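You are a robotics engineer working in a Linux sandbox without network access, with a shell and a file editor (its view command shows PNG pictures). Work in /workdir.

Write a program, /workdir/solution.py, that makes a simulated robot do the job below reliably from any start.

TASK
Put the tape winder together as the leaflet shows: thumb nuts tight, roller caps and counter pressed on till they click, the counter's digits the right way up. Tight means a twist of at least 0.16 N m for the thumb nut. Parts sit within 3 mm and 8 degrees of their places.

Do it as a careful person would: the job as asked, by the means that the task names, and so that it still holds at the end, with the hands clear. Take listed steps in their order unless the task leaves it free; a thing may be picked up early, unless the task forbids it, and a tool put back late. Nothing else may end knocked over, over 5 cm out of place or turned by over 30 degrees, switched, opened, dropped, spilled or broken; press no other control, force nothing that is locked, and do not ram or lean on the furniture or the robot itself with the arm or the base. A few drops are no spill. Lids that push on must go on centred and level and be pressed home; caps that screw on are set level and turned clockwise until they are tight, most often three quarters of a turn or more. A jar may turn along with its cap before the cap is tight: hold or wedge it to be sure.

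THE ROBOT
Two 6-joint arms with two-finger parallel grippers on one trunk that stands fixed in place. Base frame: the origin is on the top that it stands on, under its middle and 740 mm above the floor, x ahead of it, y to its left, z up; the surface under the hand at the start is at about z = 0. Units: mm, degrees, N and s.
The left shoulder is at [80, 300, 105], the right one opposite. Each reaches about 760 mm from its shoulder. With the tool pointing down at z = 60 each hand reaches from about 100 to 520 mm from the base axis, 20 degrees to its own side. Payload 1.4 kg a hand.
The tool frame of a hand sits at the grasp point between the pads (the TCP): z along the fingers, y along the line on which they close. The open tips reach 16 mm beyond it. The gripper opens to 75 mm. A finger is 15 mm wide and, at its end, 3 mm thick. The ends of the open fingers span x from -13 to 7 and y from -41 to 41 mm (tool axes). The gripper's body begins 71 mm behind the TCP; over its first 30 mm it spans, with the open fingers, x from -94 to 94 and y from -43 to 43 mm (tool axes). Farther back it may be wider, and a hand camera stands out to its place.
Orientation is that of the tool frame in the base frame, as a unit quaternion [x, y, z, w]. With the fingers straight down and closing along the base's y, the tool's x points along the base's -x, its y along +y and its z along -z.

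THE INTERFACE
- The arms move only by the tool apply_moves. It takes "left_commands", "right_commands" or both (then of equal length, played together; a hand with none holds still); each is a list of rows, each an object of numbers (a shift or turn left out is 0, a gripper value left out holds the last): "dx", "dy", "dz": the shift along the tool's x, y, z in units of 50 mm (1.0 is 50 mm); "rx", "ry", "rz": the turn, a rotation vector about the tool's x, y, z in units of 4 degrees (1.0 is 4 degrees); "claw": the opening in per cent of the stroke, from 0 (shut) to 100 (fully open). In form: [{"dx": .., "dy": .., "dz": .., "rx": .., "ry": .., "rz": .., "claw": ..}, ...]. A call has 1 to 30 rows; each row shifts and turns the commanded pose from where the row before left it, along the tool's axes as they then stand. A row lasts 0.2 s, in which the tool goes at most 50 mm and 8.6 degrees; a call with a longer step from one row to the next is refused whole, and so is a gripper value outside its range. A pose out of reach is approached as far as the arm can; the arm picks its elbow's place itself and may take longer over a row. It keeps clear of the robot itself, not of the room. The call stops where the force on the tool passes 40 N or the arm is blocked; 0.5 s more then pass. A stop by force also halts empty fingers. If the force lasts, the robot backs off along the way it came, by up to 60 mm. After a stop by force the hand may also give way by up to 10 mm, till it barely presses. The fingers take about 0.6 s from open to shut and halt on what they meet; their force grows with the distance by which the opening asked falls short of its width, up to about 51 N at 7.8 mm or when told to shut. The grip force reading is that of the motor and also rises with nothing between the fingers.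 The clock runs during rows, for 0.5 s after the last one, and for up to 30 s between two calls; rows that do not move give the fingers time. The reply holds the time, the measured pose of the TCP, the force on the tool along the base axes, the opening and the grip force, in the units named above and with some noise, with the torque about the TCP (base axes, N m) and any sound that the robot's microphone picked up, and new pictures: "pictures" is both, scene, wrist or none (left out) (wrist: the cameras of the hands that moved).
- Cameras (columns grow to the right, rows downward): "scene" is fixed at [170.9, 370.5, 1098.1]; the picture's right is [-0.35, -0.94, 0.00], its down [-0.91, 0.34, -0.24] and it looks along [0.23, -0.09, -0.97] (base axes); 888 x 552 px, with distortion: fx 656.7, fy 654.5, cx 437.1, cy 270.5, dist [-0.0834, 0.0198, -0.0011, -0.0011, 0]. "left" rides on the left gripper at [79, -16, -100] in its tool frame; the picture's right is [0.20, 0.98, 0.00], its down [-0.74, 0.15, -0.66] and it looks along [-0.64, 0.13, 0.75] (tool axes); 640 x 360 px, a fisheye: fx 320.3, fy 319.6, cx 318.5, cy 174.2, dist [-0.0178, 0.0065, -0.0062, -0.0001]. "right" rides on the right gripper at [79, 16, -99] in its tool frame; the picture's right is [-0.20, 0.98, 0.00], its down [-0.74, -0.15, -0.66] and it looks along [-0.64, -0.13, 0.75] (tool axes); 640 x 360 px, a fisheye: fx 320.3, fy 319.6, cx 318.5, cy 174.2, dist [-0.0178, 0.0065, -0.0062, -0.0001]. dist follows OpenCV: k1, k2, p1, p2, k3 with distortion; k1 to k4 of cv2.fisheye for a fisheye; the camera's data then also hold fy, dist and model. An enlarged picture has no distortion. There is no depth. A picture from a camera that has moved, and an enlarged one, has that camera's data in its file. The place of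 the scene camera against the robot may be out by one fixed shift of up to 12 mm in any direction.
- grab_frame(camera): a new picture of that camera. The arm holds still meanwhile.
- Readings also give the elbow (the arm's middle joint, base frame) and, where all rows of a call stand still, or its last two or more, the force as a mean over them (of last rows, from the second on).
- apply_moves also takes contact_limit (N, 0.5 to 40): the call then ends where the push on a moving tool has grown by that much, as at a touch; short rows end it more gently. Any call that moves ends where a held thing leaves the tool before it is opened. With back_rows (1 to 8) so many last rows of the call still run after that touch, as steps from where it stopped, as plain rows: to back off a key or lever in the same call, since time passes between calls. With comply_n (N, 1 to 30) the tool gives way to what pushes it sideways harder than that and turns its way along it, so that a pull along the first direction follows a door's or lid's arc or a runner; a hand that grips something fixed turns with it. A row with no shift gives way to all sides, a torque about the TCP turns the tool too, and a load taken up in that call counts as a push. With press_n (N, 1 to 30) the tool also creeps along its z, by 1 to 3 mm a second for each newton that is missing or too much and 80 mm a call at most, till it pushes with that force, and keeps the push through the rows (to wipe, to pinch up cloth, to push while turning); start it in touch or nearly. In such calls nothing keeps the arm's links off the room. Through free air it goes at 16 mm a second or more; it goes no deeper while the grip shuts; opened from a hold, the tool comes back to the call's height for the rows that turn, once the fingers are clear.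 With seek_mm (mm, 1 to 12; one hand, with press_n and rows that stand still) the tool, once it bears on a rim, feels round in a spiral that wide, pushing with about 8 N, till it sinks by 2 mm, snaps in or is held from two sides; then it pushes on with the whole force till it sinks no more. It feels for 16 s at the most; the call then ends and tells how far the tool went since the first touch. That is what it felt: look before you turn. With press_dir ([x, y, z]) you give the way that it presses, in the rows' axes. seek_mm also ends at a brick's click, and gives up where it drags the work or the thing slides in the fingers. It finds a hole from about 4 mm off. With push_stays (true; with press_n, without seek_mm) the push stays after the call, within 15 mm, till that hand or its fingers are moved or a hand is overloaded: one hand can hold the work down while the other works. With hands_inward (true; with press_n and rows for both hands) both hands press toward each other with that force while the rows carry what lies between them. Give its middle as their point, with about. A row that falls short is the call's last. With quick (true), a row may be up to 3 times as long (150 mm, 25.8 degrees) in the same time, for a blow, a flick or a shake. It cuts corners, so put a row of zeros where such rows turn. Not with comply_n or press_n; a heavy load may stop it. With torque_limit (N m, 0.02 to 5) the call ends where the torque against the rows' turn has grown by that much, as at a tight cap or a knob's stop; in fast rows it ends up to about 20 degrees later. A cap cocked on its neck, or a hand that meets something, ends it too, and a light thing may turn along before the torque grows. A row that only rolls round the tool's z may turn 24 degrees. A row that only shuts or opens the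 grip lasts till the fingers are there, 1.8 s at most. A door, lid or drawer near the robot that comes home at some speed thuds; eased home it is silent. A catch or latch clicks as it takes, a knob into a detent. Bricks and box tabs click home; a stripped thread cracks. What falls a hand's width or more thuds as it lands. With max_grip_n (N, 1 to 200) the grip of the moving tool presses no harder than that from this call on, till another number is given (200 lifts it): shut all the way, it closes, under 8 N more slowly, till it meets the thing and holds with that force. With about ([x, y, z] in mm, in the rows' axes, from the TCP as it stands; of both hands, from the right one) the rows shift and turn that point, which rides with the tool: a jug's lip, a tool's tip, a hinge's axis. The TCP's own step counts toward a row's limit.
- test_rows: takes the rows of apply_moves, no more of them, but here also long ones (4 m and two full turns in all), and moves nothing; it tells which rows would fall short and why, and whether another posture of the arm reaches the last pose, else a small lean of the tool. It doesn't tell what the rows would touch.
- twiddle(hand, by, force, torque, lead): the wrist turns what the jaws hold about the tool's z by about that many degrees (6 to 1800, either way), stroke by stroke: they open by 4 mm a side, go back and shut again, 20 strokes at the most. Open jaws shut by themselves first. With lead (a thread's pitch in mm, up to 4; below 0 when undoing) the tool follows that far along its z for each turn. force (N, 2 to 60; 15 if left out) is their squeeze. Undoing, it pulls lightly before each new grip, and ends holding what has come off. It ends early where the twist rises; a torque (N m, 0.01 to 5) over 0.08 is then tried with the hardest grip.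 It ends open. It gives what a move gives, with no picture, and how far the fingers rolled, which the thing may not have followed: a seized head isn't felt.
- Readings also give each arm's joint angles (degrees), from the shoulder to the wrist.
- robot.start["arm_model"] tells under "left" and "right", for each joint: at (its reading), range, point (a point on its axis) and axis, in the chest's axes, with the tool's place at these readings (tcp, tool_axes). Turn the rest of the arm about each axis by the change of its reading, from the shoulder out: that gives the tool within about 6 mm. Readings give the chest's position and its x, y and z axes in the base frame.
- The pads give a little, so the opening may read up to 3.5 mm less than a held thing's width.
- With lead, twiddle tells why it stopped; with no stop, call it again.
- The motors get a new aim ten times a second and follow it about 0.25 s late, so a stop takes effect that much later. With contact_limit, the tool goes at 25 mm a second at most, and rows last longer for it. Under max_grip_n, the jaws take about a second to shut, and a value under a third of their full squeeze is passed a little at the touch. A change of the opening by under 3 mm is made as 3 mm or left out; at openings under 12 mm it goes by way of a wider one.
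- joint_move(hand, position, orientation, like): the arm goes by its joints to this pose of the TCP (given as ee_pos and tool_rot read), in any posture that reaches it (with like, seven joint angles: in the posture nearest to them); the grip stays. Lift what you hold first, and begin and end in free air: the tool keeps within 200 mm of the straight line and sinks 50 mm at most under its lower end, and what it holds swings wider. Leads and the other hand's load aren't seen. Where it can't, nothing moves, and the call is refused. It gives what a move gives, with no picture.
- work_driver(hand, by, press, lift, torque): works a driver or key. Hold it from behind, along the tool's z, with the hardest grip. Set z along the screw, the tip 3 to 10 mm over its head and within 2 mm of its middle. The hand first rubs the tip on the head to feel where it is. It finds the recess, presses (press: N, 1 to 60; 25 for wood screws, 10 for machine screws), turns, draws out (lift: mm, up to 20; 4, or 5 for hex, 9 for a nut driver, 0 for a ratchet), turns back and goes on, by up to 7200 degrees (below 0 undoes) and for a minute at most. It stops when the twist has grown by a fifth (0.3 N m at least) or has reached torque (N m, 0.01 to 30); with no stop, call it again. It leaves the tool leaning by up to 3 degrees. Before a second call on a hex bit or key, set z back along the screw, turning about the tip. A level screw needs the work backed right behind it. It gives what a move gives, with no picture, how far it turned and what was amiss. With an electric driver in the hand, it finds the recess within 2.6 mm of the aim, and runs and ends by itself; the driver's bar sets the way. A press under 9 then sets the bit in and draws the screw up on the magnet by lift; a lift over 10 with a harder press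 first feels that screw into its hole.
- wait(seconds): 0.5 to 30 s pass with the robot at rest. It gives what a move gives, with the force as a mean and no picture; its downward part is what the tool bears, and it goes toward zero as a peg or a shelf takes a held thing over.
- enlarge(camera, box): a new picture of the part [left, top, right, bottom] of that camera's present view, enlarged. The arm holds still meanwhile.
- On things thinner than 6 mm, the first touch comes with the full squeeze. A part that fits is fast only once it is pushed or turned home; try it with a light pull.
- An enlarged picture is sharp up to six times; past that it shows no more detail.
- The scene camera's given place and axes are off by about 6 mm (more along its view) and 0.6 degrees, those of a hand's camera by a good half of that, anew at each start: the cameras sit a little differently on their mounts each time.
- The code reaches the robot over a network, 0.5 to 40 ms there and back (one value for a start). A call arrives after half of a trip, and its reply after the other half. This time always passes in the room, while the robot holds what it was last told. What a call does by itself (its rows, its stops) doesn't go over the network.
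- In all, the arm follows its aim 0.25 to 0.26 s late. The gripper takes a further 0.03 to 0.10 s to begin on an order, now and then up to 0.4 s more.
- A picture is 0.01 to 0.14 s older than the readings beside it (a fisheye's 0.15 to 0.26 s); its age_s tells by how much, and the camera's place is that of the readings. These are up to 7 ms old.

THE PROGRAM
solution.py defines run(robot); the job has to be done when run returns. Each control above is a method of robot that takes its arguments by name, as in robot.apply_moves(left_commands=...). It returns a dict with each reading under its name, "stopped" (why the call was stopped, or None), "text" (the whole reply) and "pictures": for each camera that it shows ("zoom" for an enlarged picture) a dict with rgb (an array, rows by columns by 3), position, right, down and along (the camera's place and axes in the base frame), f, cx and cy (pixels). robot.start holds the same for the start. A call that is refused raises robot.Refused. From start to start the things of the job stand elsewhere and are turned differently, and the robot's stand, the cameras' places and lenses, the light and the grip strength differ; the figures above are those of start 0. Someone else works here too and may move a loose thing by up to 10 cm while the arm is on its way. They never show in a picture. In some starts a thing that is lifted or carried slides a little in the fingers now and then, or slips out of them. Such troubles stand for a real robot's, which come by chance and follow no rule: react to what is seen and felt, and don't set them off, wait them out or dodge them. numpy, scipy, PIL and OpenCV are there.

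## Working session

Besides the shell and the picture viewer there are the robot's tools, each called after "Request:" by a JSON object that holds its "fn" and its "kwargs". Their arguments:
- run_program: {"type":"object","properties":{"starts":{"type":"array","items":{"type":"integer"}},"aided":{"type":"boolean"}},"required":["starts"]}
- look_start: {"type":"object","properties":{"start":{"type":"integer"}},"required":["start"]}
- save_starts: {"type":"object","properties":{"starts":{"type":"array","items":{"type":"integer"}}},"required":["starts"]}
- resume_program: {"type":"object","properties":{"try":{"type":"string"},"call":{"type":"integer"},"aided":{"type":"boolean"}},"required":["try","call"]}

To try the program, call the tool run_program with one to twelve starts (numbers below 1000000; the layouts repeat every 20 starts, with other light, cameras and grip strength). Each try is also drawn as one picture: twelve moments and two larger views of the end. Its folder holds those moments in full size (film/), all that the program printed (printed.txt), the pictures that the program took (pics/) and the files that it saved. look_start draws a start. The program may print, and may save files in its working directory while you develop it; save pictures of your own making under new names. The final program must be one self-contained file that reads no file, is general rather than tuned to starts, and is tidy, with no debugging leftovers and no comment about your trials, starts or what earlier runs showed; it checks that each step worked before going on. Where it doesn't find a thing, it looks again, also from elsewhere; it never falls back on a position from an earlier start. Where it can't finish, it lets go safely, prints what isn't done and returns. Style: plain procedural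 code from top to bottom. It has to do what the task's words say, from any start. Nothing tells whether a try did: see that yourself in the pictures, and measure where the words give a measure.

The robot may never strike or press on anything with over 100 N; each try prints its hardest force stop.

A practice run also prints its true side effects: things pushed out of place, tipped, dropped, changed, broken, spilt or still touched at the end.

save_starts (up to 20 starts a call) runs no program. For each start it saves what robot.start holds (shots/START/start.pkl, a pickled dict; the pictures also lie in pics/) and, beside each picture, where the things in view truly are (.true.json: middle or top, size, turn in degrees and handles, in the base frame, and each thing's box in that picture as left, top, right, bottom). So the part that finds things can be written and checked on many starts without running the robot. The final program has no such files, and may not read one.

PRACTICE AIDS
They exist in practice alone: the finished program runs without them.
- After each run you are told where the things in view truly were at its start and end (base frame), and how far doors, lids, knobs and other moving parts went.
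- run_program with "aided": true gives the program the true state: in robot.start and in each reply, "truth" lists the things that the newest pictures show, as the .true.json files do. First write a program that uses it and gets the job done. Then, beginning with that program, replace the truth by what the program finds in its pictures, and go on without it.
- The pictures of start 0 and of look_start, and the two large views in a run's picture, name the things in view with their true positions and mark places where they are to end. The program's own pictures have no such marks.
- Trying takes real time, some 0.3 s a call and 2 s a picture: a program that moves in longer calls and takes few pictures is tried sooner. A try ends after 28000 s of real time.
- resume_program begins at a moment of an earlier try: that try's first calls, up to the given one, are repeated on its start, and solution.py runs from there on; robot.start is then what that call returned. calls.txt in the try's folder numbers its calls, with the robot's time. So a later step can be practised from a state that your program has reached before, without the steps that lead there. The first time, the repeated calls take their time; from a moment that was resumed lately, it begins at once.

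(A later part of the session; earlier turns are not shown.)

```bash
cd /workdir && cat src/p1.py src/p2.py
```

```text
"""Puts the tape winder together with the left arm, guided by its hand camera.

Poses are 4x4 matrices in the robot's base frame; lengths are in mm, angles in degrees.
"""
from functools import lru_cache
from types import SimpleNamespace

import cv2
import numpy as np
from scipy.optimize import least_squares
from scipy.spatial import ConvexHull
from scipy.spatial.transform import Rotation

S = SimpleNamespace()


class Trouble(Exception):
    """A step did not work."""


class Stop(Trouble):
    """The robot ended a move early."""


def note(*words):
    pass


# ---------------------------------------------------------------- poses

def shift(x, y, z):
    T = np.eye(4)
    T[:3, 3] = x, y, z
    return T


def turn(axis, angle):
    c, s = np.cos(np.radians(angle)), np.sin(np.radians(angle))
    i, j = (axis + 1) % 3, (axis + 2) % 3
    T = np.eye(4)
    T[i, i], T[i, j], T[j, i], T[j, j] = c, -s, s, c
    return T


def twist(x):
    T = shift(*x[:3])
    T[:3, :3] = cv2.Rodrigues(np.radians(np.array(x[3:], float)))[0]
    return T


def untwist(T):
    return np.r_[T[:3, 3], Rotation.from_matrix(T[:3, :3]).as_rotvec(degrees=True)]


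def inv(T):
    return np.linalg.inv(T)


def apply(T, points):
    return np.asarray(points, float) @ T[:3, :3].T + T[:3, 3]


def wrap(angle):
    return (angle + 180) % 360 - 180


def angle_between(A, B):
    return np.linalg.norm(untwist(inv(A) @ B)[3:])


def heading(v):
    return np.degrees(np.arctan2(v[1], v[0]))


def lean(T):
    return np.degrees(np.arccos(np.clip(T[2, 2], -1, 1)))


def upright(T):
    return shift(*T[:3, 3]) @ turn(2, heading(T[:3, 0]))


def apart(A, B):
    return np.hypot(*(A[:2, 3] - B[:2, 3]))


# ---------------------------------------------------------------- the arm's model

SHOULDER = np.array([60, 300, 105.1])
DOWN = np.diag([-1.0, 1, -1, 1])
JOINT_ZERO = np.array([0, 0, 90, 90, 90, 0])
JOINT_LOW = np.array([-140, -80, 24, -80, 10, -112])
JOINT_HIGH = np.array([140, 110, 168, 79, 170, 112])
LINKS = [shift(*SHOULDER), shift(20, 0, 0), shift(0, 0, 264), shift(245, 0, 60), shift(0, 0, -74), np.eye(4)]
AXES = [(2, -1), (1, 1), (1, 1), (1, 1), (0, 1), (2, 1)]
FLANGE_TO_TOOL = shift(-44, 0, -166.3) @ DOWN
CAMERA_CORNERS = [(x, y, z) for x, z in ((95, -84), (63, -113), (111, -103), (79, -132)) for y in (-42, 10)]
BODY_CORNERS = [(x, y, z) for x in (-94, 10) for y in (-45, 45) for z in (-71, -130)]
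MASSES = [(1, 1.4, (0, 0, 132)), (2, 1.0, (122, 0, 30)), (2, 0.6, (245, 0, 60)), (5, 1.2, (-6, 0, -46))]


def link_poses(q):
    T, poses = np.eye(4), []
    for link, (axis, sign), angle in zip(LINKS, AXES, q - JOINT_ZERO):
        T = T @ link @ turn(axis, sign * angle)
        poses.append(T)
    return poses


def forward(q):
    return link_poses(q)[-1] @ FLANGE_TO_TOOL


def inverse(T):
    """The joint angles for a pose of the tool, or None if it is too far."""
    wrist = T @ inv(FLANGE_TO_TOOL)
    q1 = -heading(wrist[:3, 3] - SHOULDER)
    wrist = turn(2, q1) @ shift(*-SHOULDER) @ wrist
    pitch = np.degrees(np.arctan2(wrist[0, 2], wrist[2, 2]))
    q5 = np.degrees(np.arcsin(np.clip(-wrist[1, 2], -1, 1)))
    q6 = np.degrees(np.arctan2(wrist[1, 0], wrist[1, 1]))
    x, _, z = wrist[:3, 3] - (20, 0, 0) + 74 * turn(1, pitch)[:3, 2]
    span, upper, fore = np.hypot(x, z), 264, np.hypot(245, 60)
    if not 50 < span < upper + fore:
        return None
    q2 = np.degrees(np.arctan2(x, z) - np.arccos((upper**2 + span**2 - fore**2) / (2 * upper * span)))
    q3 = 180 - np.degrees(np.arccos((upper**2 + fore**2 - span**2) / (2 * upper * fore)) + np.arctan2(245, 60))
    return np.array([q1, q2, q3, pitch - q2 - q3, q5, q6]) + JOINT_ZERO


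def joint_torques(q, pushes):
    """The torques (N m) on the joints from forces (N) at points on the links."""
    poses, torques = link_poses(q), np.zeros(6)
    axes = np.array([sign * T[:3, axis] for T, (axis, sign) in zip(poses, AXES)])
    origins = np.array([T[:3, 3] for T in poses])
    for link, force, point in pushes:
        moments = np.cross(apply(poses[link], point) - origins, force) / 1000
        torques[:link + 1] += (moments * axes).sum(1)[:link + 1]
    return torques


def weights(q):
    return joint_torques(q, [(link, (0, 0, -9.81 * mass), point) for link, mass, point in MASSES])


def true_pose(q):
    """Where the tool truly is at these joint readings."""
    return forward(q + S.offset + S.flex * weights(q))


def readings_for(T):
    """The joint readings at which the tool is truly at T, or None if that would stretch the elbow, bend the wrist to
    its stop or bring the camera too near the arm's own foot."""
    q = inverse(T)
    if q is None or (q < JOINT_LOW).any() or (q > JOINT_HIGH).any():
        return None
    q = q - S.offset - S.flex * weights(q - S.offset - S.flex * weights(q))
    clear = all(radius(corner) > (102 if corner[2] < 45 else 64) or corner[2] > 170
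                for corner in apply(forward(q), CAMERA_CORNERS))
    return q if clear and q[2] > JOINT_LOW[2] + 3 and q[3] < JOINT_HIGH[3] + 2 else None


def hand_pose(point, yaw, tilt, side=0):
    """The tool at a point, facing along yaw, with its fingers tilted that way from straight down."""
    return shift(*point) @ turn(2, yaw) @ turn(0, side) @ turn(1, -tilt) @ DOWN


def bearing(point):
    return heading(point[:2] - SHOULDER[:2])


def radius(point):
    return np.hypot(*(point[:2] - SHOULDER[:2]))


def polar(angle, distance, z):
    return np.array([SHOULDER[0] + distance * np.cos(np.radians(angle)),
                     SHOULDER[1] + distance * np.sin(np.radians(angle)), z])


# ---------------------------------------------------------------- shapes

def ring(x, y, z, r):
    """Points along an edge, each with the edge's direction."""
    count = int(np.clip(4 * r, 16, 72))
    a = np.arange(count) * 2 * np.pi / count
    return np.c_[x + r * np.cos(a), y + r * np.sin(a), np.full(count, z), -np.sin(a), np.cos(a), np.zeros(count)]


def line(p, q, count):
    p, q = np.array(p, float), np.array(q, float)
    along = (np.arange(count)[:, None] + 1) / (count + 1)
    return np.c_[p + along * (q - p), np.tile((q - p) / np.linalg.norm(q - p), (count, 1))]


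def rectangle(x, y, z, half_x, half_y, count):
    c = [(x + i * half_x, y + j * half_y, z) for i, j in ((-1, -1), (1, -1), (1, 1), (-1, 1))]
    return np.vstack([line(c[i - 1], c[i], count) for i in range(4)])


def solid(points):
    """The planes round the convex hull of the points."""
    return np.unique(ConvexHull(points).equations.round(5), axis=0)


def box(x, y, half_x, half_y, z0, z1):
    return solid([(x + i * half_x, y + j * half_y, z) for i in (-1, 1) for j in (-1, 1) for z in (z0, z1)])


def shape(edges=(), rods=(), solids=()):
    """A shape has sharp edges, round rods whose outline depends on the view, and solids that hide things."""
    return SimpleNamespace(edges=list(edges), rods=list(rods), solids=list(solids))


def rod(p, q, r, count):
    return np.c_[line(p, q, count), np.full(count, r)]


def post(x, y, r, z0, z1):
    return rod((x, y, z0), (x, y, z1), r, int(min(z1 - z0, 16)))


def turned(profile, x=0, y=0, skip=None):
    """A round shape from the (radius, height) corners of its profile, from the bottom up."""
    form = shape([ring(x, y, z, r) for i, (r, z) in enumerate(profile) if i != skip])
    a = np.arange(20) * np.pi / 10
    for (r0, z0), (r1, z1) in zip(profile, profile[1:]):
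        if z1 > z0:
            form.solids.append(solid([(x + r * np.cos(t), y + r * np.sin(t), z)
                                      for r, z in ((r0, z0), (r1, z1)) for t in a]))
        if r0 == r1 and z1 > z0 + 4:
            form.rods.append(post(x, y, r0, z0, z1))
    return form


def rounded_box(half_x, half_y, height, r, count):
    corners = np.array([(i * (half_x - r), j * (half_y - r), z) for i in (-1, 1) for j in (-1, 1) for z in (r, height - r)])
    ways = np.array([(i, j, k) for i in (-1, 0, 1) for j in (-1, 0, 1) for k in (-1, 0, 1) if i or j or k])
    ways = ways / np.linalg.norm(ways, axis=1, keepdims=True)
    planes = np.c_[ways, -(corners @ ways.T).max(0) - r]
    rods = [rod(p, q, r, count) for p in corners for q in corners if (q >= p).all() and (q - p > 15).sum() == (q > p).sum() == 1]
    return shape([], rods, [planes])


def outline(form, eye):
    """All edges of a shape, with the sides of its rods as seen from the eye."""
    edges = list(form.edges)
    if form.rods:
        points, along, r = np.hsplit(np.vstack(form.rods), [3, 6])
        to_eye = np.cross(np.cross(along, eye - points), along)
        distance = np.maximum(np.linalg.norm(to_eye, axis=1, keepdims=True), r)
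        aside = np.cross(along, to_eye) * np.sqrt(1 - (r / distance)**2)
        edges += [np.c_[points + r / distance * (to_eye * r / distance + side * aside), along] for side in (-1, 1)]
    return np.vstack(edges)


def outer_points(form):
    return outline(form, np.array([600, 400, 800]))[:, :3]


def hidden(points, eye, solids, grow):
    """Which points lie behind one of the solids, grown by a margin, as seen from the eye."""
    result = np.zeros(len(points), bool)
    for planes in solids:
        a = points @ planes[:, :3].T + planes[:, 3] - grow
        b = planes[:, :3] @ eye + planes[:, 3] - grow
        t = a / np.where(a == b, 1e-9, a - b)
        enter = np.where(a > 0, np.where(b > 0, 2, t), 0).max(1)
        leave = np.where(b > 0, t, 1).min(1)
        result |= leave > enter
    return result


def distance_to(points, solids):
    """A lower bound of each point's distance from the solids."""
    return np.min([(points @ planes[:, :3].T + planes[:, 3]).max(1) for planes in solids], axis=0)


SPINDLES = [(-86, 20), (86, 20)]
PINS = [(-62, -58), (0, -40), (62, -58)]
SOCKET = (0, 31)
KNOB = (37, 0)


def base_shape():
    form = rounded_box(135, 80, 14, 2.7, 36)
    for x, y in SPINDLES:
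        form.edges += [ring(x, y, 17.1, 13.85), ring(x, y, 57.5, 5), ring(x, y, 67.1, 3)]
        form.rods += [post(x, y, 5, 19, 56), post(x, y, 4, 60, 66)]
        form.solids += turned([(5, 14), (5, 57.5), (4, 57.5), (4, 66.5)], x, y).solids
    for x, y in PINS:
        form.edges += [ring(x, y, 17.1, 6.9), ring(x, y, 51.9, 1.8)]
        form.rods += [post(x, y, 3, 19, 41), post(x, y, 3, 42, 50.5)]
        form.solids += turned([(3, 14), (3, 51)], x, y).solids
    for z in (14, 21.85):
        form.edges += [rectangle(*SOCKET, z, 24.55, 20.85, 10), rectangle(*SOCKET, z, 20.5, 16.8, 10)]
    for side in (-1, 1):
        form.solids += [box(side * 22.5, SOCKET[1], 2, 20.85, 13, 21.85),
                        box(0, SOCKET[1] + side * 18.8, 24.5, 2.05, 13, 21.85)]
    return form


@lru_cache(64)
def finger_shape(gap):
    """The two fingers in the tool's frame."""
    corners = np.array([(7, 0, 16), (7.25, 2.8, 17.2), (7.5, 7.7, -11.1), (7.7, 25, -53), (-5.8, 0, 16),
                        (-43.6, 1.8, -27.6), (-5.8, 2.8, 17.2), (-30, 7.7, -11.1), (7.5, 1, -11.1),
                        (7.7, 3, -53), (-62, 3, -53), (-62, 25, -53), (-30, 1, -11.1)])
    form = shape()
    for side in (-1, 1):
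        c = corners * (1, side, 1) + (0, side * gap / 2, 0)
        form.edges += [line(c[1], c[2], 14), line(c[2], c[3], 16), line(c[0], c[1], 3)]
        if gap > (30 if side > 0 else 60):
            form.edges += [line(c[4], c[5], 16), line(c[0], c[4], 6)]
        form.solids += [solid(c[[0, 1, 2, 4, 6, 7, 8, 12]]), solid(c[[2, 3, 5, 7, 8, 9, 10, 11, 12]])]
    return form


def counter_shape():
    form = rounded_box(20, 16, 34.1, 2.3, 20)
    form.edges += [rectangle(0, -6.5, 34.2, 17.1, 7.5, 16), ring(10.1, 8.5, 34.1, 4.1)]
    form.solids += turned([(4.1, 33), (4.1, 36.5)], 10.1, 8.5).solids
    return form


def flange_shape(height):
    return turned([(5.4, 0), (45, 0), (45, 3), (12, 3), (12, height), (5.4, height)])


def crank_shape():
    form, knob = flange_shape(16), turned([(5, 3), (5, 14), (3, 16)], *KNOB)
    return shape(form.edges + knob.edges, form.rods + knob.rods, form.solids + knob.solids)


def kind(form, reach, height, grip_z, squeeze, colour, patch, leans, keyed=False):
    """A kind of part: how far it spreads and how high it is, at what height and how hard the fingertips take it,
    its colour at a patch of points on its upper side, how far it may lean after a fall, and whether it matters which
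    way it faces."""
    return SimpleNamespace(form=form, reach=reach, height=height, grip_z=grip_z, squeeze=squeeze,
                           colour=np.array(colour, float), patch=patch[:, :3], leans=leans, keyed=keyed)


KINDS = {
    'counter': kind(counter_shape(), 26, 37, 14, 40, (150, 150, 148), rectangle(-6, 9, 33, 9, 3, 5),
                    (18, 90, 180), True),
    'lower flange': kind(flange_shape(20), 45, 20, 6.5, 30, (155, 155, 150), ring(0, 0, 3, 38), (8, 16, 26)),
    'full roll': kind(turned([(12.65, 0), (29, 0), (29, 20), (14.55, 20), (12.65, 20)]), 29, 20, 6, 20, (42, 42, 42),
                      ring(0, 0, 20, 23), (12, 25, 90)),
    'empty core': kind(turned([(12.6, 0), (17, 0), (17, 20), (12.6, 20)]), 17, 20, 5, 10, (165, 115, 70), ring(0, 0, 19, 15),
                       (22, 90)),
    'upper flange': kind(flange_shape(16), 45, 16, 5.5, 30, (35, 70, 150), ring(0, 0, 3, 30), (8, 16, 26)),
    'crank flange': kind(crank_shape(), 45, 16, 5.5, 30, (160, 35, 30), ring(0, 0, 3, 26), (8, 16, 26), True),
    'thumb nut': kind(turned([(4, 0), (8.2, 0), (8.2, 6.9), (15, 6.9), (15, 16), (13, 18)]), 15, 18, 6, 20, (48, 48, 48),
                      ring(0, 0, 16, 9), (22, 45, 90, 180)),
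    'guide roller': kind(turned([(3.43, 0), (10, 0), (10, 24), (3.43, 24)]), 10, 24, 7, 20, (205, 205, 195), ring(0, 0, 23, 7),
                         (45, 90)),
    'roller cap': kind(turned([(3, 0.63), (7.8, 0.63), (8, 1.5), (8, 12), (6, 14)], skip=2), 8, 14, 3, 35, (205, 170, 35),
                       ring(0, 0, 13, 4), (45, 90, 180)),
}
BASE = base_shape()
PLATE_COLOUR, TRAY_COLOURS = np.array([72.0, 105, 85]), np.array([(67.0, 98, 114), (146, 148, 108)])
TRAY_FLOOR, RIM_HEIGHT, PLATE_HEIGHT = 4, 12, 14
THREAD_PITCH, TIGHT = 1.25, 0.4


# ---------------------------------------------------------------- moving

FRICTION = np.array([0.3, 0.6, 0.55, 0.55, 0.45, 0.4])
BACKLASH = np.array([0.17, 0.09, 0.02, 0.02, 0.07, 0.05])
STIFFNESS = np.array([1.4, 1.4, 1.4, 0.175, 0.175, 0.175])
RUN_UP = np.array([0.6, 0.6, 0, 1.1, 0, 0])
ROW_UNITS = np.repeat([50, 4], 3)
ROW_GRAIN = np.repeat([0.1, 0.02], 3)
DETOURS = sorted(((inward, tilt) for inward in range(-150, 300, 10) for tilt in range(0, 57, 4)),
                 key=lambda detour: abs(detour[0]) + 6 * detour[1])
HAND_SOLIDS = [solid(CAMERA_CORNERS), solid(BODY_CORNERS), box(40, -16, 40, 12, -130, -105)]


def take_in(reply):
    """Keeps a reply's readings, less the backlash that the motors have taken up."""
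    q = np.delete(reply['left_joint angles'], 2)
    finer = forward(q)
    finer[:3, 3] = reply['left_ee_pos']
    if q[2] > 35:
        q = inverse(finer)
    S.q = q if S.aim is None else q - BACKLASH * np.clip((S.aim - q) / FRICTION, -1, 1)
< truncated lines 387-412 >
...ach' in S.reply['text']:
            S.aim = S.q
            anchor()
            raise Trouble('the arm fell short')


def steer(goals, step=25, pause=True, push=None, **options):
    """Takes the joints through the goals, leading each by its friction, and by what it needs for the fingertips to
    push with a force."""
    aims, last = [], S.q
    for goal in goals:
        ways, last = goal - last, goal
        aim = goal + (FRICTION + BACKLASH) * np.clip(ways / 0.25, -1, 1)
        aims += [aim if push is None else aim + lead_for(goal, push, (0, 0, 16))] * (1 + pause)
    command(aims + aims[-1:] * (not pause), step, **options)


def anchor():
    """Gives the commanded pose anew, since rows are relative and stops shift it."""
    T = forward(S.aim)
    try:
        take_in(S.robot.joint_move(hand='left', position=T[:3, 3].tolist(), like=np.insert(S.aim, 2, 0).tolist(),
                                   orientation=Rotation.from_matrix(T[:3, :3]).as_quat().tolist()))
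        S.command = T
    except S.robot.Refused:
        note('REFUSED')
        pass


def lead_for(q, force, point):
    """How far the soft joints must be led for a point of the tool to push with a force."""
    return joint_torques(q, [(5, force, apply(FLANGE_TO_TOOL, point))]) / STIFFNESS


def set_claw(gap, force=200):
    """Opens or shuts the fingers to a gap."""
    row = {'claw': float(np.clip(gap / 75 * 100, 0, 100))}
    take_in(S.robot.apply_moves(left_commands=[row, {'dx': 0}], max_grip_n=force))


def need(T):
    q = readings_for(T)
    if q is None:
        raise Trouble('a place is out of reach')
    return q


def room_between(T, points, solids, thing):
    """How far a body at T, given by its outer points and its solids, stays from a thing."""
    to_thing = inv(thing.pose) @ T
    return min(distance_to(apply(to_thing, points), thing.form.solids).min(),
               distance_to(apply(inv(to_thing), outer_points(thing.form)[::2]), solids).min())


def headroom(points):
    """How far points stay above the trays' rims or, well away from the trays, above the table and what lies flat on it."""
    bare = len(S.trays) == 2 and all(np.abs(apply(inv(T), points)[:, :2]).max(1).min() > 145 for T in S.trays.values())
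    return points[:, 2].min() - (4 if bare else RIM_HEIGHT)


def clearance(T, gap, but=None):
    """How far the hand at T stays from the table and from the known things. The fingers, whose place is known
    better, may come closer."""
    corners, fingers = np.array(CAMERA_CORNERS + BODY_CORNERS), finger_shape(round(gap))
    room = headroom(apply(T, corners))
    for thing in S.things:
        if thing is not S.held and thing is not but:
            if apart(thing.pose, T) < thing.reach + 190:
                room = min(room, room_between(T, corners, HAND_SOLIDS, thing))
            if apart(thing.pose, T) < thing.reach + 100:
                room = min(room, 3 * room_between(T, outer_points(fingers), fingers.solids, thing))
    return room


def way_clearance(T):
    """How far the hand at T and what it holds stay from everything."""
    room = clearance(T, S.gap)
    if S.held:
        pose, points = T @ S.grip, outer_points(S.held.form)[::2]
        room = min([room, headroom(apply(pose, points))] +
                   [room_between(pose, points, S.held.form.solids, thing) for thing in S.things
                    if thing is not S.held and apart(thing.pose, pose) < thing.reach + 90])
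    return room


def raised(T, z):
    """The readings for T lifted to a height, and drawn in or tilted as far as that needs."""
    angle, distance = bearing(T[:3, 3]), radius(T[:3, 3])
    attitude = turn(2, -angle) @ shift(*-T[:3, 3]) @ T
    for inward, tilt in DETOURS:
        place = shift(*polar(angle, distance - inward, max(z, T[2, 3])))
        q = readings_for(place @ turn(2, angle) @ turn(1, -tilt) @ attitude)
        if q is not None:
            return q
    raise Trouble('the hand cannot rise there')


def rise(height):
    steer([raised(S.tool, S.tool[2, 3] + z) for z in np.linspace(0, height, int(height / 15) + 2)[1:]], pause=False)


def travel(T):
    """Moves the tool through free air to about T, over whatever is in the way."""
    goal = need(T)
    margin = min(22, way_clearance(S.tool) - 1, way_clearance(T) - 1)
    for z in (None, 70, 90, 110, 130, 160, 200):
        stops = [S.q] + [raised(P, z) for P in (S.tool, T) if z and P[2, 3] < z] + [goal]
        way = [q for a, b in zip(stops, stops[1:]) for q in np.linspace(a, b, int(np.abs(b - a).max() / 2.5) + 2)[1:]]
        if all(way_clearance(true_pose(q)) > margin for q in way):
            break
    steer(stops[1:])
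    anchor()


# ---------------------------------------------------------------- seeing

def project(picture, points):
    """The pixels of points that are given in the base frame."""
    x, y, z = np.moveaxis(apply(picture.view, points), -1, 0)
    if picture.dist is None:
        scale = 1 / np.maximum(z, 1e-3)
    else:
        r = np.hypot(x, y) + 1e-9
        angle = np.arctan2(r, z)
        scale = angle * np.polyval(np.r_[picture.dist[::-1], 1], np.minimum(angle**2, 1.7)) / r
    return np.stack([picture.fx * x * scale + picture.cx, picture.fy * y * scale + picture.cy], -1)


def sample(image, pixels):
    flat = pixels.reshape(-1, 2).astype(np.float32)
    grid = np.resize(flat, (len(flat) // 1000 + 1, 1000, 2))
    values = cv2.remap(image, grid, None, cv2.INTER_LINEAR, borderMode=cv2.BORDER_REPLICATE)
    return values.reshape(-1, image.shape[2])[:len(flat)].reshape(pixels.shape[:-1] + (-1,))


def in_frame(picture, pixels, margin=4):
    return ((pixels > margin) & (pixels < np.array(picture.image.shape[1::-1]) - 1 - margin)).all(-1)


def place_camera(picture, tool):
    picture.tool = tool
    picture.view = inv(tool @ S.mount)
    picture.eye = (tool @ S.mount)[:3, 3]
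    return picture


def as_picture(data):
    picture = SimpleNamespace(image=cv2.GaussianBlur(data['rgb'].astype(np.float32), (0, 0), 0.7),
                              fx=data['f'], fy=data.get('fy', data['f']), cx=data['cx'], cy=data['cy'],
                              dist=data.get('dist'), q=S.q, fingers=finger_shape(round(S.gap, 1)))
    return place_camera(picture, S.tool)


def box_picture(left, top, right, bottom):
    return as_picture(S.robot.enlarge(camera='left', box=[float(left), float(top), float(right), float(bottom)])
                      ['pictures']['zoom'])


def wide_picture():
    return box_picture(110, 0, 530, 150)


def close_picture(points, margin=12):
    """An enlarged picture that shows these points."""
    pixels = project(place_camera(S.lens, S.tool), points)
    middle = np.clip((pixels.min(0) + pixels.max(0)) / 2, (60, 30), (580, 330))
    half = np.clip(np.abs(pixels - middle).max(0) + margin, 45, 190)
    return box_picture(*np.maximum(middle - half, 0), *np.minimum(middle + half, (640, 360)))


def past_fingers(picture, points, margin):
    to_tool = inv(picture.tool)
    return ~hidden(apply(to_tool, points), apply(to_tool, picture.eye), picture.fingers.solids, margin)


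def unhidden(picture, points, but=None):
    """Which points are hidden neither by the fingers nor by a known thing."""
    free = past_fingers(picture, points, 0.3 if but is S.held else 1.5)
    for thing in S.things:
        pose = picture.tool @ S.grip if thing is S.held else thing.pose
        if thing is not but and np.linalg.norm(pose[:3, 3] - points.mean(0)) < 300:
            free &= ~hidden(apply(inv(pose), points), apply(inv(pose), picture.eye), thing.form.solids, 1.0)
    return free


def visible_edges(picture, thing, T):
    """A thing's edges that can be seen when it is at T. The base's include some of the parts that sit on it."""
    eye = apply(inv(T), picture.eye)
    edges = outline(thing.form, eye)
    edges = edges[in_frame(picture, project(picture, apply(T, edges[:, :3])))]
    edges = edges[~hidden(edges[:, :3], eye, thing.form.solids, -0.3)]
    edges = edges[unhidden(picture, apply(T, edges[:, :3]), thing)] if len(edges) else edges
    for part in S.things if thing is S.base else []:
        if part.seat is not None:
            more = visible_edges(picture, part, part.pose)[::2]
            edges = np.vstack([edges, np.c_[apply(part.seat, more[:, :3]), more[:, 3:] @ part.seat[:3, :3].T]])
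    return edges


def edge_pixels(picture, T, edges):
    """The pixels of edge points, and the unit normals of the edges there."""
    pixels = project(picture, apply(T, edges[..., :3]))
    along = project(picture, apply(T, edges[..., :3] + 0.05 * edges[..., 3:])) - pixels
    along /= np.linalg.norm(along, axis=-1, keepdims=True) + 1e-12
    return pixels, along[..., ::-1] * (1, -1)


def steps_across(picture, pixels, normals, reach):
    """Where the picture has steps along each normal, and how clear they are."""
    offsets = np.arange(-reach - 1, reach + 1.01, 0.5)
    grid = pixels[:, None] + offsets[:, None] * normals[:, None]
    sideways = (normals[:, ::-1] * (-1, 1))[:, None]
    colours = sum(sample(picture.image, grid + k * sideways) for k in (-1.2, 0, 1.2)) / 3
    change = colours[:, 2:] - colours[:, :-2]
    size = np.sqrt(change.mean(2)**2 + 3 * change.var(2))
    before, here, after = size[:, :-2], size[:, 1:-1], size[:, 2:]
    where = offsets[2:-2] + 0.25 * (before - after) / np.minimum(before - 2 * here + after, -1e-6)
    contrast = here / (0.03 * colours.mean(2)[:, 2:-2] + 1.2)
    peak = (here > before) & (here >= after)
    return peak * where, peak * contrast**2 / (contrast**2 + 2) * np.sqrt(np.minimum(contrast, 9))


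def fit_edges(pictures, edges_of, expected, spread, reaches, T):
    """The pose near the expected one at which a shape's edges lie on the pictures' edges, and the share that do."""
    share = 0
    for reach in reaches:
        views = []
        for picture in pictures:
            edges = edges_of(picture, T)
            if len(edges):
                pixels, normals = edge_pixels(picture, T, edges)
                steps = steps_across(picture, pixels, normals, int(np.ceil(1.5 * reach)))
                views.append((picture, edges[:, :3], pixels, normals, *steps))
        if sum(len(view[1]) for view in views) < 12:
            return T, 0
        for turn_number in range(4):
            sigma = max(0.6 * reach * 0.8**turn_number, 0.6)
            H = np.diag(1 / np.square(spread))
            b = -H @ untwist(inv(expected) @ T)
            nudged = [T] + [T @ twist(0.01 * unit) for unit in np.eye(6)]
            hits = []
            for picture, points, pixels, normals, where, clear in views:
                across = np.array([((project(picture, apply(P, points)) - pixels) * normals).sum(1) for P in nudged])
                J = (across[1:] - across[0]).T / 0.01
                misses = where - across[0][:, None]
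                merit = clear * np.exp(-0.5 * (misses / sigma)**2)
                best = np.arange(len(points)), merit.argmax(1)
                weight = np.minimum(merit[best], 1) / (1 + (misses[best] / (0.6 * sigma))**2) / (2 * sigma**2)
                H += J.T @ (J * weight[:, None])
                b += J.T @ (weight * misses[best])
                hits.append((np.abs(misses[best]) < max(1.2, 0.6 * reach)) & (clear[best] > 0.4))
            T = T @ twist(np.linalg.solve(H, b))
            share = np.concatenate(hits).mean()
    return T, share


def swing_onto_edges(picture, thing, T, span):
    """Moves a pose across the view, by up to span degrees, to where its edges agree best with the picture."""
    edges = visible_edges(picture, thing, T)
    if not len(edges):
        return T
    normals = edge_pixels(picture, T, edges)[1]
    ticks = np.linspace(-span, span, 25)
    swings = [inv(picture.view) @ turn(0, a) @ turn(1, b) @ picture.view @ T for a in ticks for b in ticks]
    pixels = np.array([project(picture, apply(P, edges[:, :3])) for P in swings])
    blur = np.clip(0.55 * picture.fx * np.radians(span / 12), 1.2, 4)
    agreement = sample(edge_directions(picture.image, blur), pixels) * -doubled(*normals.T)
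    return swings[(agreement.sum(-1) * in_frame(picture, pixels)).sum(-1).argmax()]


def fit_thing(picture, thing, expected, spread, slack):
    """Fits a thing whose edges may lie up to slack mm from where they are expected. A doubtful fit is tried again
    from the best place within that slack."""
    distance = np.linalg.norm(picture.eye - expected[:3, 3])
    scale = picture.fx / distance

    def fit(start, slack):
        first, last = np.clip(slack * scale, 3, 45), max(2, 0.45 * scale)
        reaches = np.geomspace(first, last, 3 + int(first > 4 * last) + int(first > 8 * last))
        return fit_edges([picture], lambda picture, T: visible_edges(picture, thing, T), expected, spread, reaches, start)

    best = fit(expected, slack)
    if best[1] < 0.85:
        other = fit(swing_onto_edges(picture, thing, expected, np.degrees(1.5 * slack / distance)), 0.5 * slack)
        best = other if other[1] > best[1] + 0.03 else best
    return best


def edge_directions(image, blur):
    """The direction of the edge at each pixel, as the cosine and sine of twice its angle; zero where there is none."""
    image = cv2.GaussianBlur(image, (0, 0), blur)
    gx, gy = cv2.Sobel(image, -1, 1, 0) / 8, cv2.Sobel(image, -1, 0, 1) / 8
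    floor = 3 * ((0.02 * image.mean(2) + 1) / blur)**2
    doubled = np.dstack([(gy * gy - gx * gx).sum(2), (-2 * gx * gy).sum(2)])
    return doubled / ((gx * gx + gy * gy).sum(2) + floor)[..., None]


def doubled(x, y):
    return np.stack([x * x - y * y, 2 * x * y], -1)


def colour_gap(colours, wanted):
    """How unlike the wanted colour these are, with little weight on brightness; under 1 is alike."""
    ratio = np.log((colours * S.balance + 12) / (wanted + 12))
    return np.hypot(ratio.std(-1) / (0.15 + 0.15 * np.log(wanted + 12).std()), ratio.mean(-1) / 0.6)


def view_from_above(picture, middle, half, z, step):
    """The picture laid out on a level plane round a middle: the plane's points, their colours, and which are seen."""
    ticks = np.arange(-half, half, step)
    points = np.stack(np.broadcast_arrays(middle[0] + ticks[None], middle[1] + ticks[:, None], z), -1)
    pixels = project(picture, points)
    return points, sample(picture.image, pixels), in_frame(picture, pixels)


def middle_of_view(picture):
    ray = inv(picture.view)[:3, :3] @ (0, -0.4, 1)
    return picture.eye - ray * picture.eye[2] / ray[2]


def correlate(image, points, values, step):
    """For each cell, the mean of the image at the points round it, times their values."""
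    cells = np.round(points[:, :2] / step).astype(int)
    half = np.abs(cells).max()
    kernel = np.zeros((2 * half + 1, 2 * half + 1), np.float32)
    np.add.at(kernel, (cells[:, 1] + half, cells[:, 0] + half), values / len(cells))
    return cv2.filter2D(image.astype(np.float32), -1, kernel, borderType=cv2.BORDER_CONSTANT)
```

```bash
cd /workdir && sed -n 1,60p src/p2.py; cat src/dbg.py
```

```text
# ---------------------------------------------------------------- moving

FRICTION = np.array([0.3, 0.6, 0.55, 0.55, 0.45, 0.4])
BACKLASH = np.array([0.17, 0.09, 0.02, 0.02, 0.07, 0.05])
STIFFNESS = np.array([1.4, 1.4, 1.4, 0.175, 0.175, 0.175])
RUN_UP = np.array([0.6, 0.6, 0, 1.1, 0, 0])
ROW_UNITS = np.repeat([50, 4], 3)
ROW_GRAIN = np.repeat([0.1, 0.02], 3)
DETOURS = sorted(((inward, tilt) for inward in range(-150, 300, 10) for tilt in range(0, 57, 4)),
                 key=lambda detour: abs(detour[0]) + 6 * detour[1])
HAND_SOLIDS = [solid(CAMERA_CORNERS), solid(BODY_CORNERS), box(40, -16, 40, 12, -130, -105)]


def take_in(reply):
    """Keeps a reply's readings, less the backlash that the motors have taken up."""
    q = np.delete(reply['left_joint angles'], 2)
    finer = forward(q)
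    finer[:3, 3] = reply['left_ee_pos']
    if q[2] > 35:
        q = inverse(finer)
    S.q = q if S.aim is None else q - BACKLASH * np.clip((S.aim - q) / FRICTION, -1, 1)
    S.tool = true_pose(S.q)
    S.gap = reply['left_finger_gap']
    S.clicked |= 'snap' in reply['text']
    S.reply = reply


def row_towards(T):
    """The row that takes the commanded pose to T, in the finest steps that the robot takes."""
    x = np.round(untwist(inv(S.command) @ T) / ROW_GRAIN) * ROW_GRAIN
    S.command = S.command @ twist(x)
    return dict(zip(('dx', 'dy', 'dz', 'rx', 'ry', 'rz'), (x / ROW_UNITS).tolist()))


def command(aims, step=25, **options):
    """Leads the commanded joint angles through the aims, in rows of at most step mm."""
    rows = []
    for aim in aims:
        length = max(np.linalg.norm((forward(aim) - forward(S.aim))[:3, 3]), 3 * np.abs(aim - S.aim).sum())
        rows += [row_towards(forward(q)) for q in np.linspace(S.aim, aim, int(length / step) + 2)[1:]]
        S.aim = aim
    for first in range(0, len(rows), 30):
        take_in(S.robot.apply_moves(left_commands=rows[first:first + 30], **options))
        if S.reply['stopped']:
            S.aim, S.command = S.q, forward(S.q)
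            raise Stop(S.reply['stopped'])
        if 'out of reach' in S.reply['text']:
            S.aim = S.q
            anchor()
            raise Trouble('the arm fell short')


def steer(goals, step=25, pause=True, push=None, **options):
    """Takes the joints through the goals, leading each by its friction, and by what it needs for the fingertips to
    push with a force."""
    aims, last = [], S.q
    for goal in goals:
        ways, last = goal - last, goal
        aim = goal + (FRICTION + BACKLASH) * np.clip(ways / 0.25, -1, 1)


# ================= development hooks
import pickle,time,traceback
np.set_printoptions(precision=2,suppress=True,linewidth=200)
DBG=SimpleNamespace(draw=False,n=0,moves=[],shots=[],calls=0,cmd=np.eye(4),t0=time.time())
def note(*w):
    with open('log.txt','a') as f: print('[%d]'%DBG.calls,*[round(float(x),2) if isinstance(x,(float,np.floating)) else x for x in w],file=f)
class Spy:
    def __init__(s,r): s.r=r;s.start=r.start;s.Refused=r.Refused
    def __getattr__(s,k):
        def f(**a):
            DBG.calls+=1
            for r in a.get('left_commands',[]): DBG.cmd=DBG.cmd@twist([r.get(n,0)*u for n,u in zip(('dx','dy','dz','rx','ry','rz'),(50,50,50,4,4,4))])
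            o=getattr(s.r,k)(**a)
            if k not in('enlarge','grab_frame','test_rows'):
                L=[l for l in o['text'].split('\n') if l.strip() and not l.startswith(('left joints','right joints','left_','right_','chest','t:','stops so far'))]
                if 0: pass
                elif L: note('   >>',k,{x:y for x,y in a.items() if 'commands' not in x},'|',' / '.join(L))
            return o
        return f
_take_in=take_in
def take_in(r):
    _take_in(r)
    DBG.moves.append(dict(cmd=DBG.cmd,raw=np.delete(r['left_joint angles'],2),pos=r['left_ee_pos'],rot=r['left_tool_rot'],call=DBG.calls,t=r['t'],aim=(S.q if S.aim is None else S.aim).copy(),q=S.q.copy(),tool=S.tool,F=r['left_contact_force'],M=r['left_wrist_torque'],gap=S.gap,gf=r['left_finger_force'],stopped=r['stopped'],held=S.held.name if S.held else None))
def overlay(picture,T,edges,tag):
    img=picture.image.astype(np.uint8).copy();k=1.5
    img=cv2.resize(img,None,fx=k,fy=k,interpolation=cv2.INTER_CUBIC)
    if len(edges):
        for u in project(picture,apply(T,edges[:,:3])): cv2.circle(img,tuple(np.round(((u+.5)*k-.5)*16).astype(int).tolist()),14,(255,0,255),-1,cv2.LINE_AA,4)
    cv2.putText(img,'%d c%d %s'%(DBG.n,DBG.calls,tag),(4,22),0,.8,(255,255,0),2,cv2.LINE_AA)
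    cv2.imwrite('v%04d_c%d.jpg'%(DBG.n,DBG.calls),img[...,::-1],[1,88]);DBG.n+=1
_fit_thing=fit_thing
def fit_thing(picture,thing,expected,spread,slack):
    T,share=_fit_thing(picture,thing,expected,spread,slack);pictures=[picture]
    if getattr(DBG,'draw',True):
        for p in pictures: overlay(p,T,visible_edges(p,thing,T),'%s %.2f'%(thing.name,share))
        if getattr(DBG,'keep',False): DBG.shots.append(dict(call=DBG.calls,name=thing.name,T=T,expected=expected,share=share,held=thing is S.held,pics=[{**{k:v for k,v in vars(p).items() if not k.startswith('tensor')},'image':p.image.round().astype(np.uint8)} for p in pictures]))
    return T,share
def checkpoint(tag=''):
    pickle.dump({k:v for k,v in vars(S).items() if k not in('robot','reply')},open('ck%d.pkl'%DBG.calls,'wb'))
def restore(robot,run,call):
    import glob
    d=glob.glob('/workdir/runs/%s*'%run)[0];c=max(k for k in (int(f.split('/ck')[1][:-4]) for f in glob.glob(d+'/ck*.pkl')) if k<=call)
    vars(S).update(pickle.load(open(d+'/ck%d.pkl'%c,'rb')));S.robot=robot;S.reply=robot.start;DBG.calls=call;DBG.draw=DBG.keep=True;S.command=getattr(S,'command',forward(S.aim));S.started=getattr(S,'started',None);S.clicked=getattr(S,'clicked',False)
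    S.base.form=BASE
    if not hasattr(S,'trays'): S.trays={0:S.base.pose@shift(-285,76,0),1:S.base.pose@shift(285,76,0)}
    if c!=call:
        S.aim=[m for m in pickle.load(open(d+'/log.pkl','rb'))['moves'] if m['call']<=call][-1]['aim'];take_in(robot.start);anchor()
    for p in S.things:
        if p.name in KINDS: vars(p).update(vars(KINDS[p.name]))
_run=run
def run(robot):
    try: _run(Spy(robot))
    except Exception: note(traceback.format_exc());print(traceback.format_exc()[-600:])
    note('real s',time.time()-DBG.t0,'sim t',S.reply['t'])
    pickle.dump(dict(moves=DBG.moves,shots=DBG.shots,S={k:v for k,v in vars(S).items() if k not in('robot','reply')}),open('log.pkl','wb'))
```

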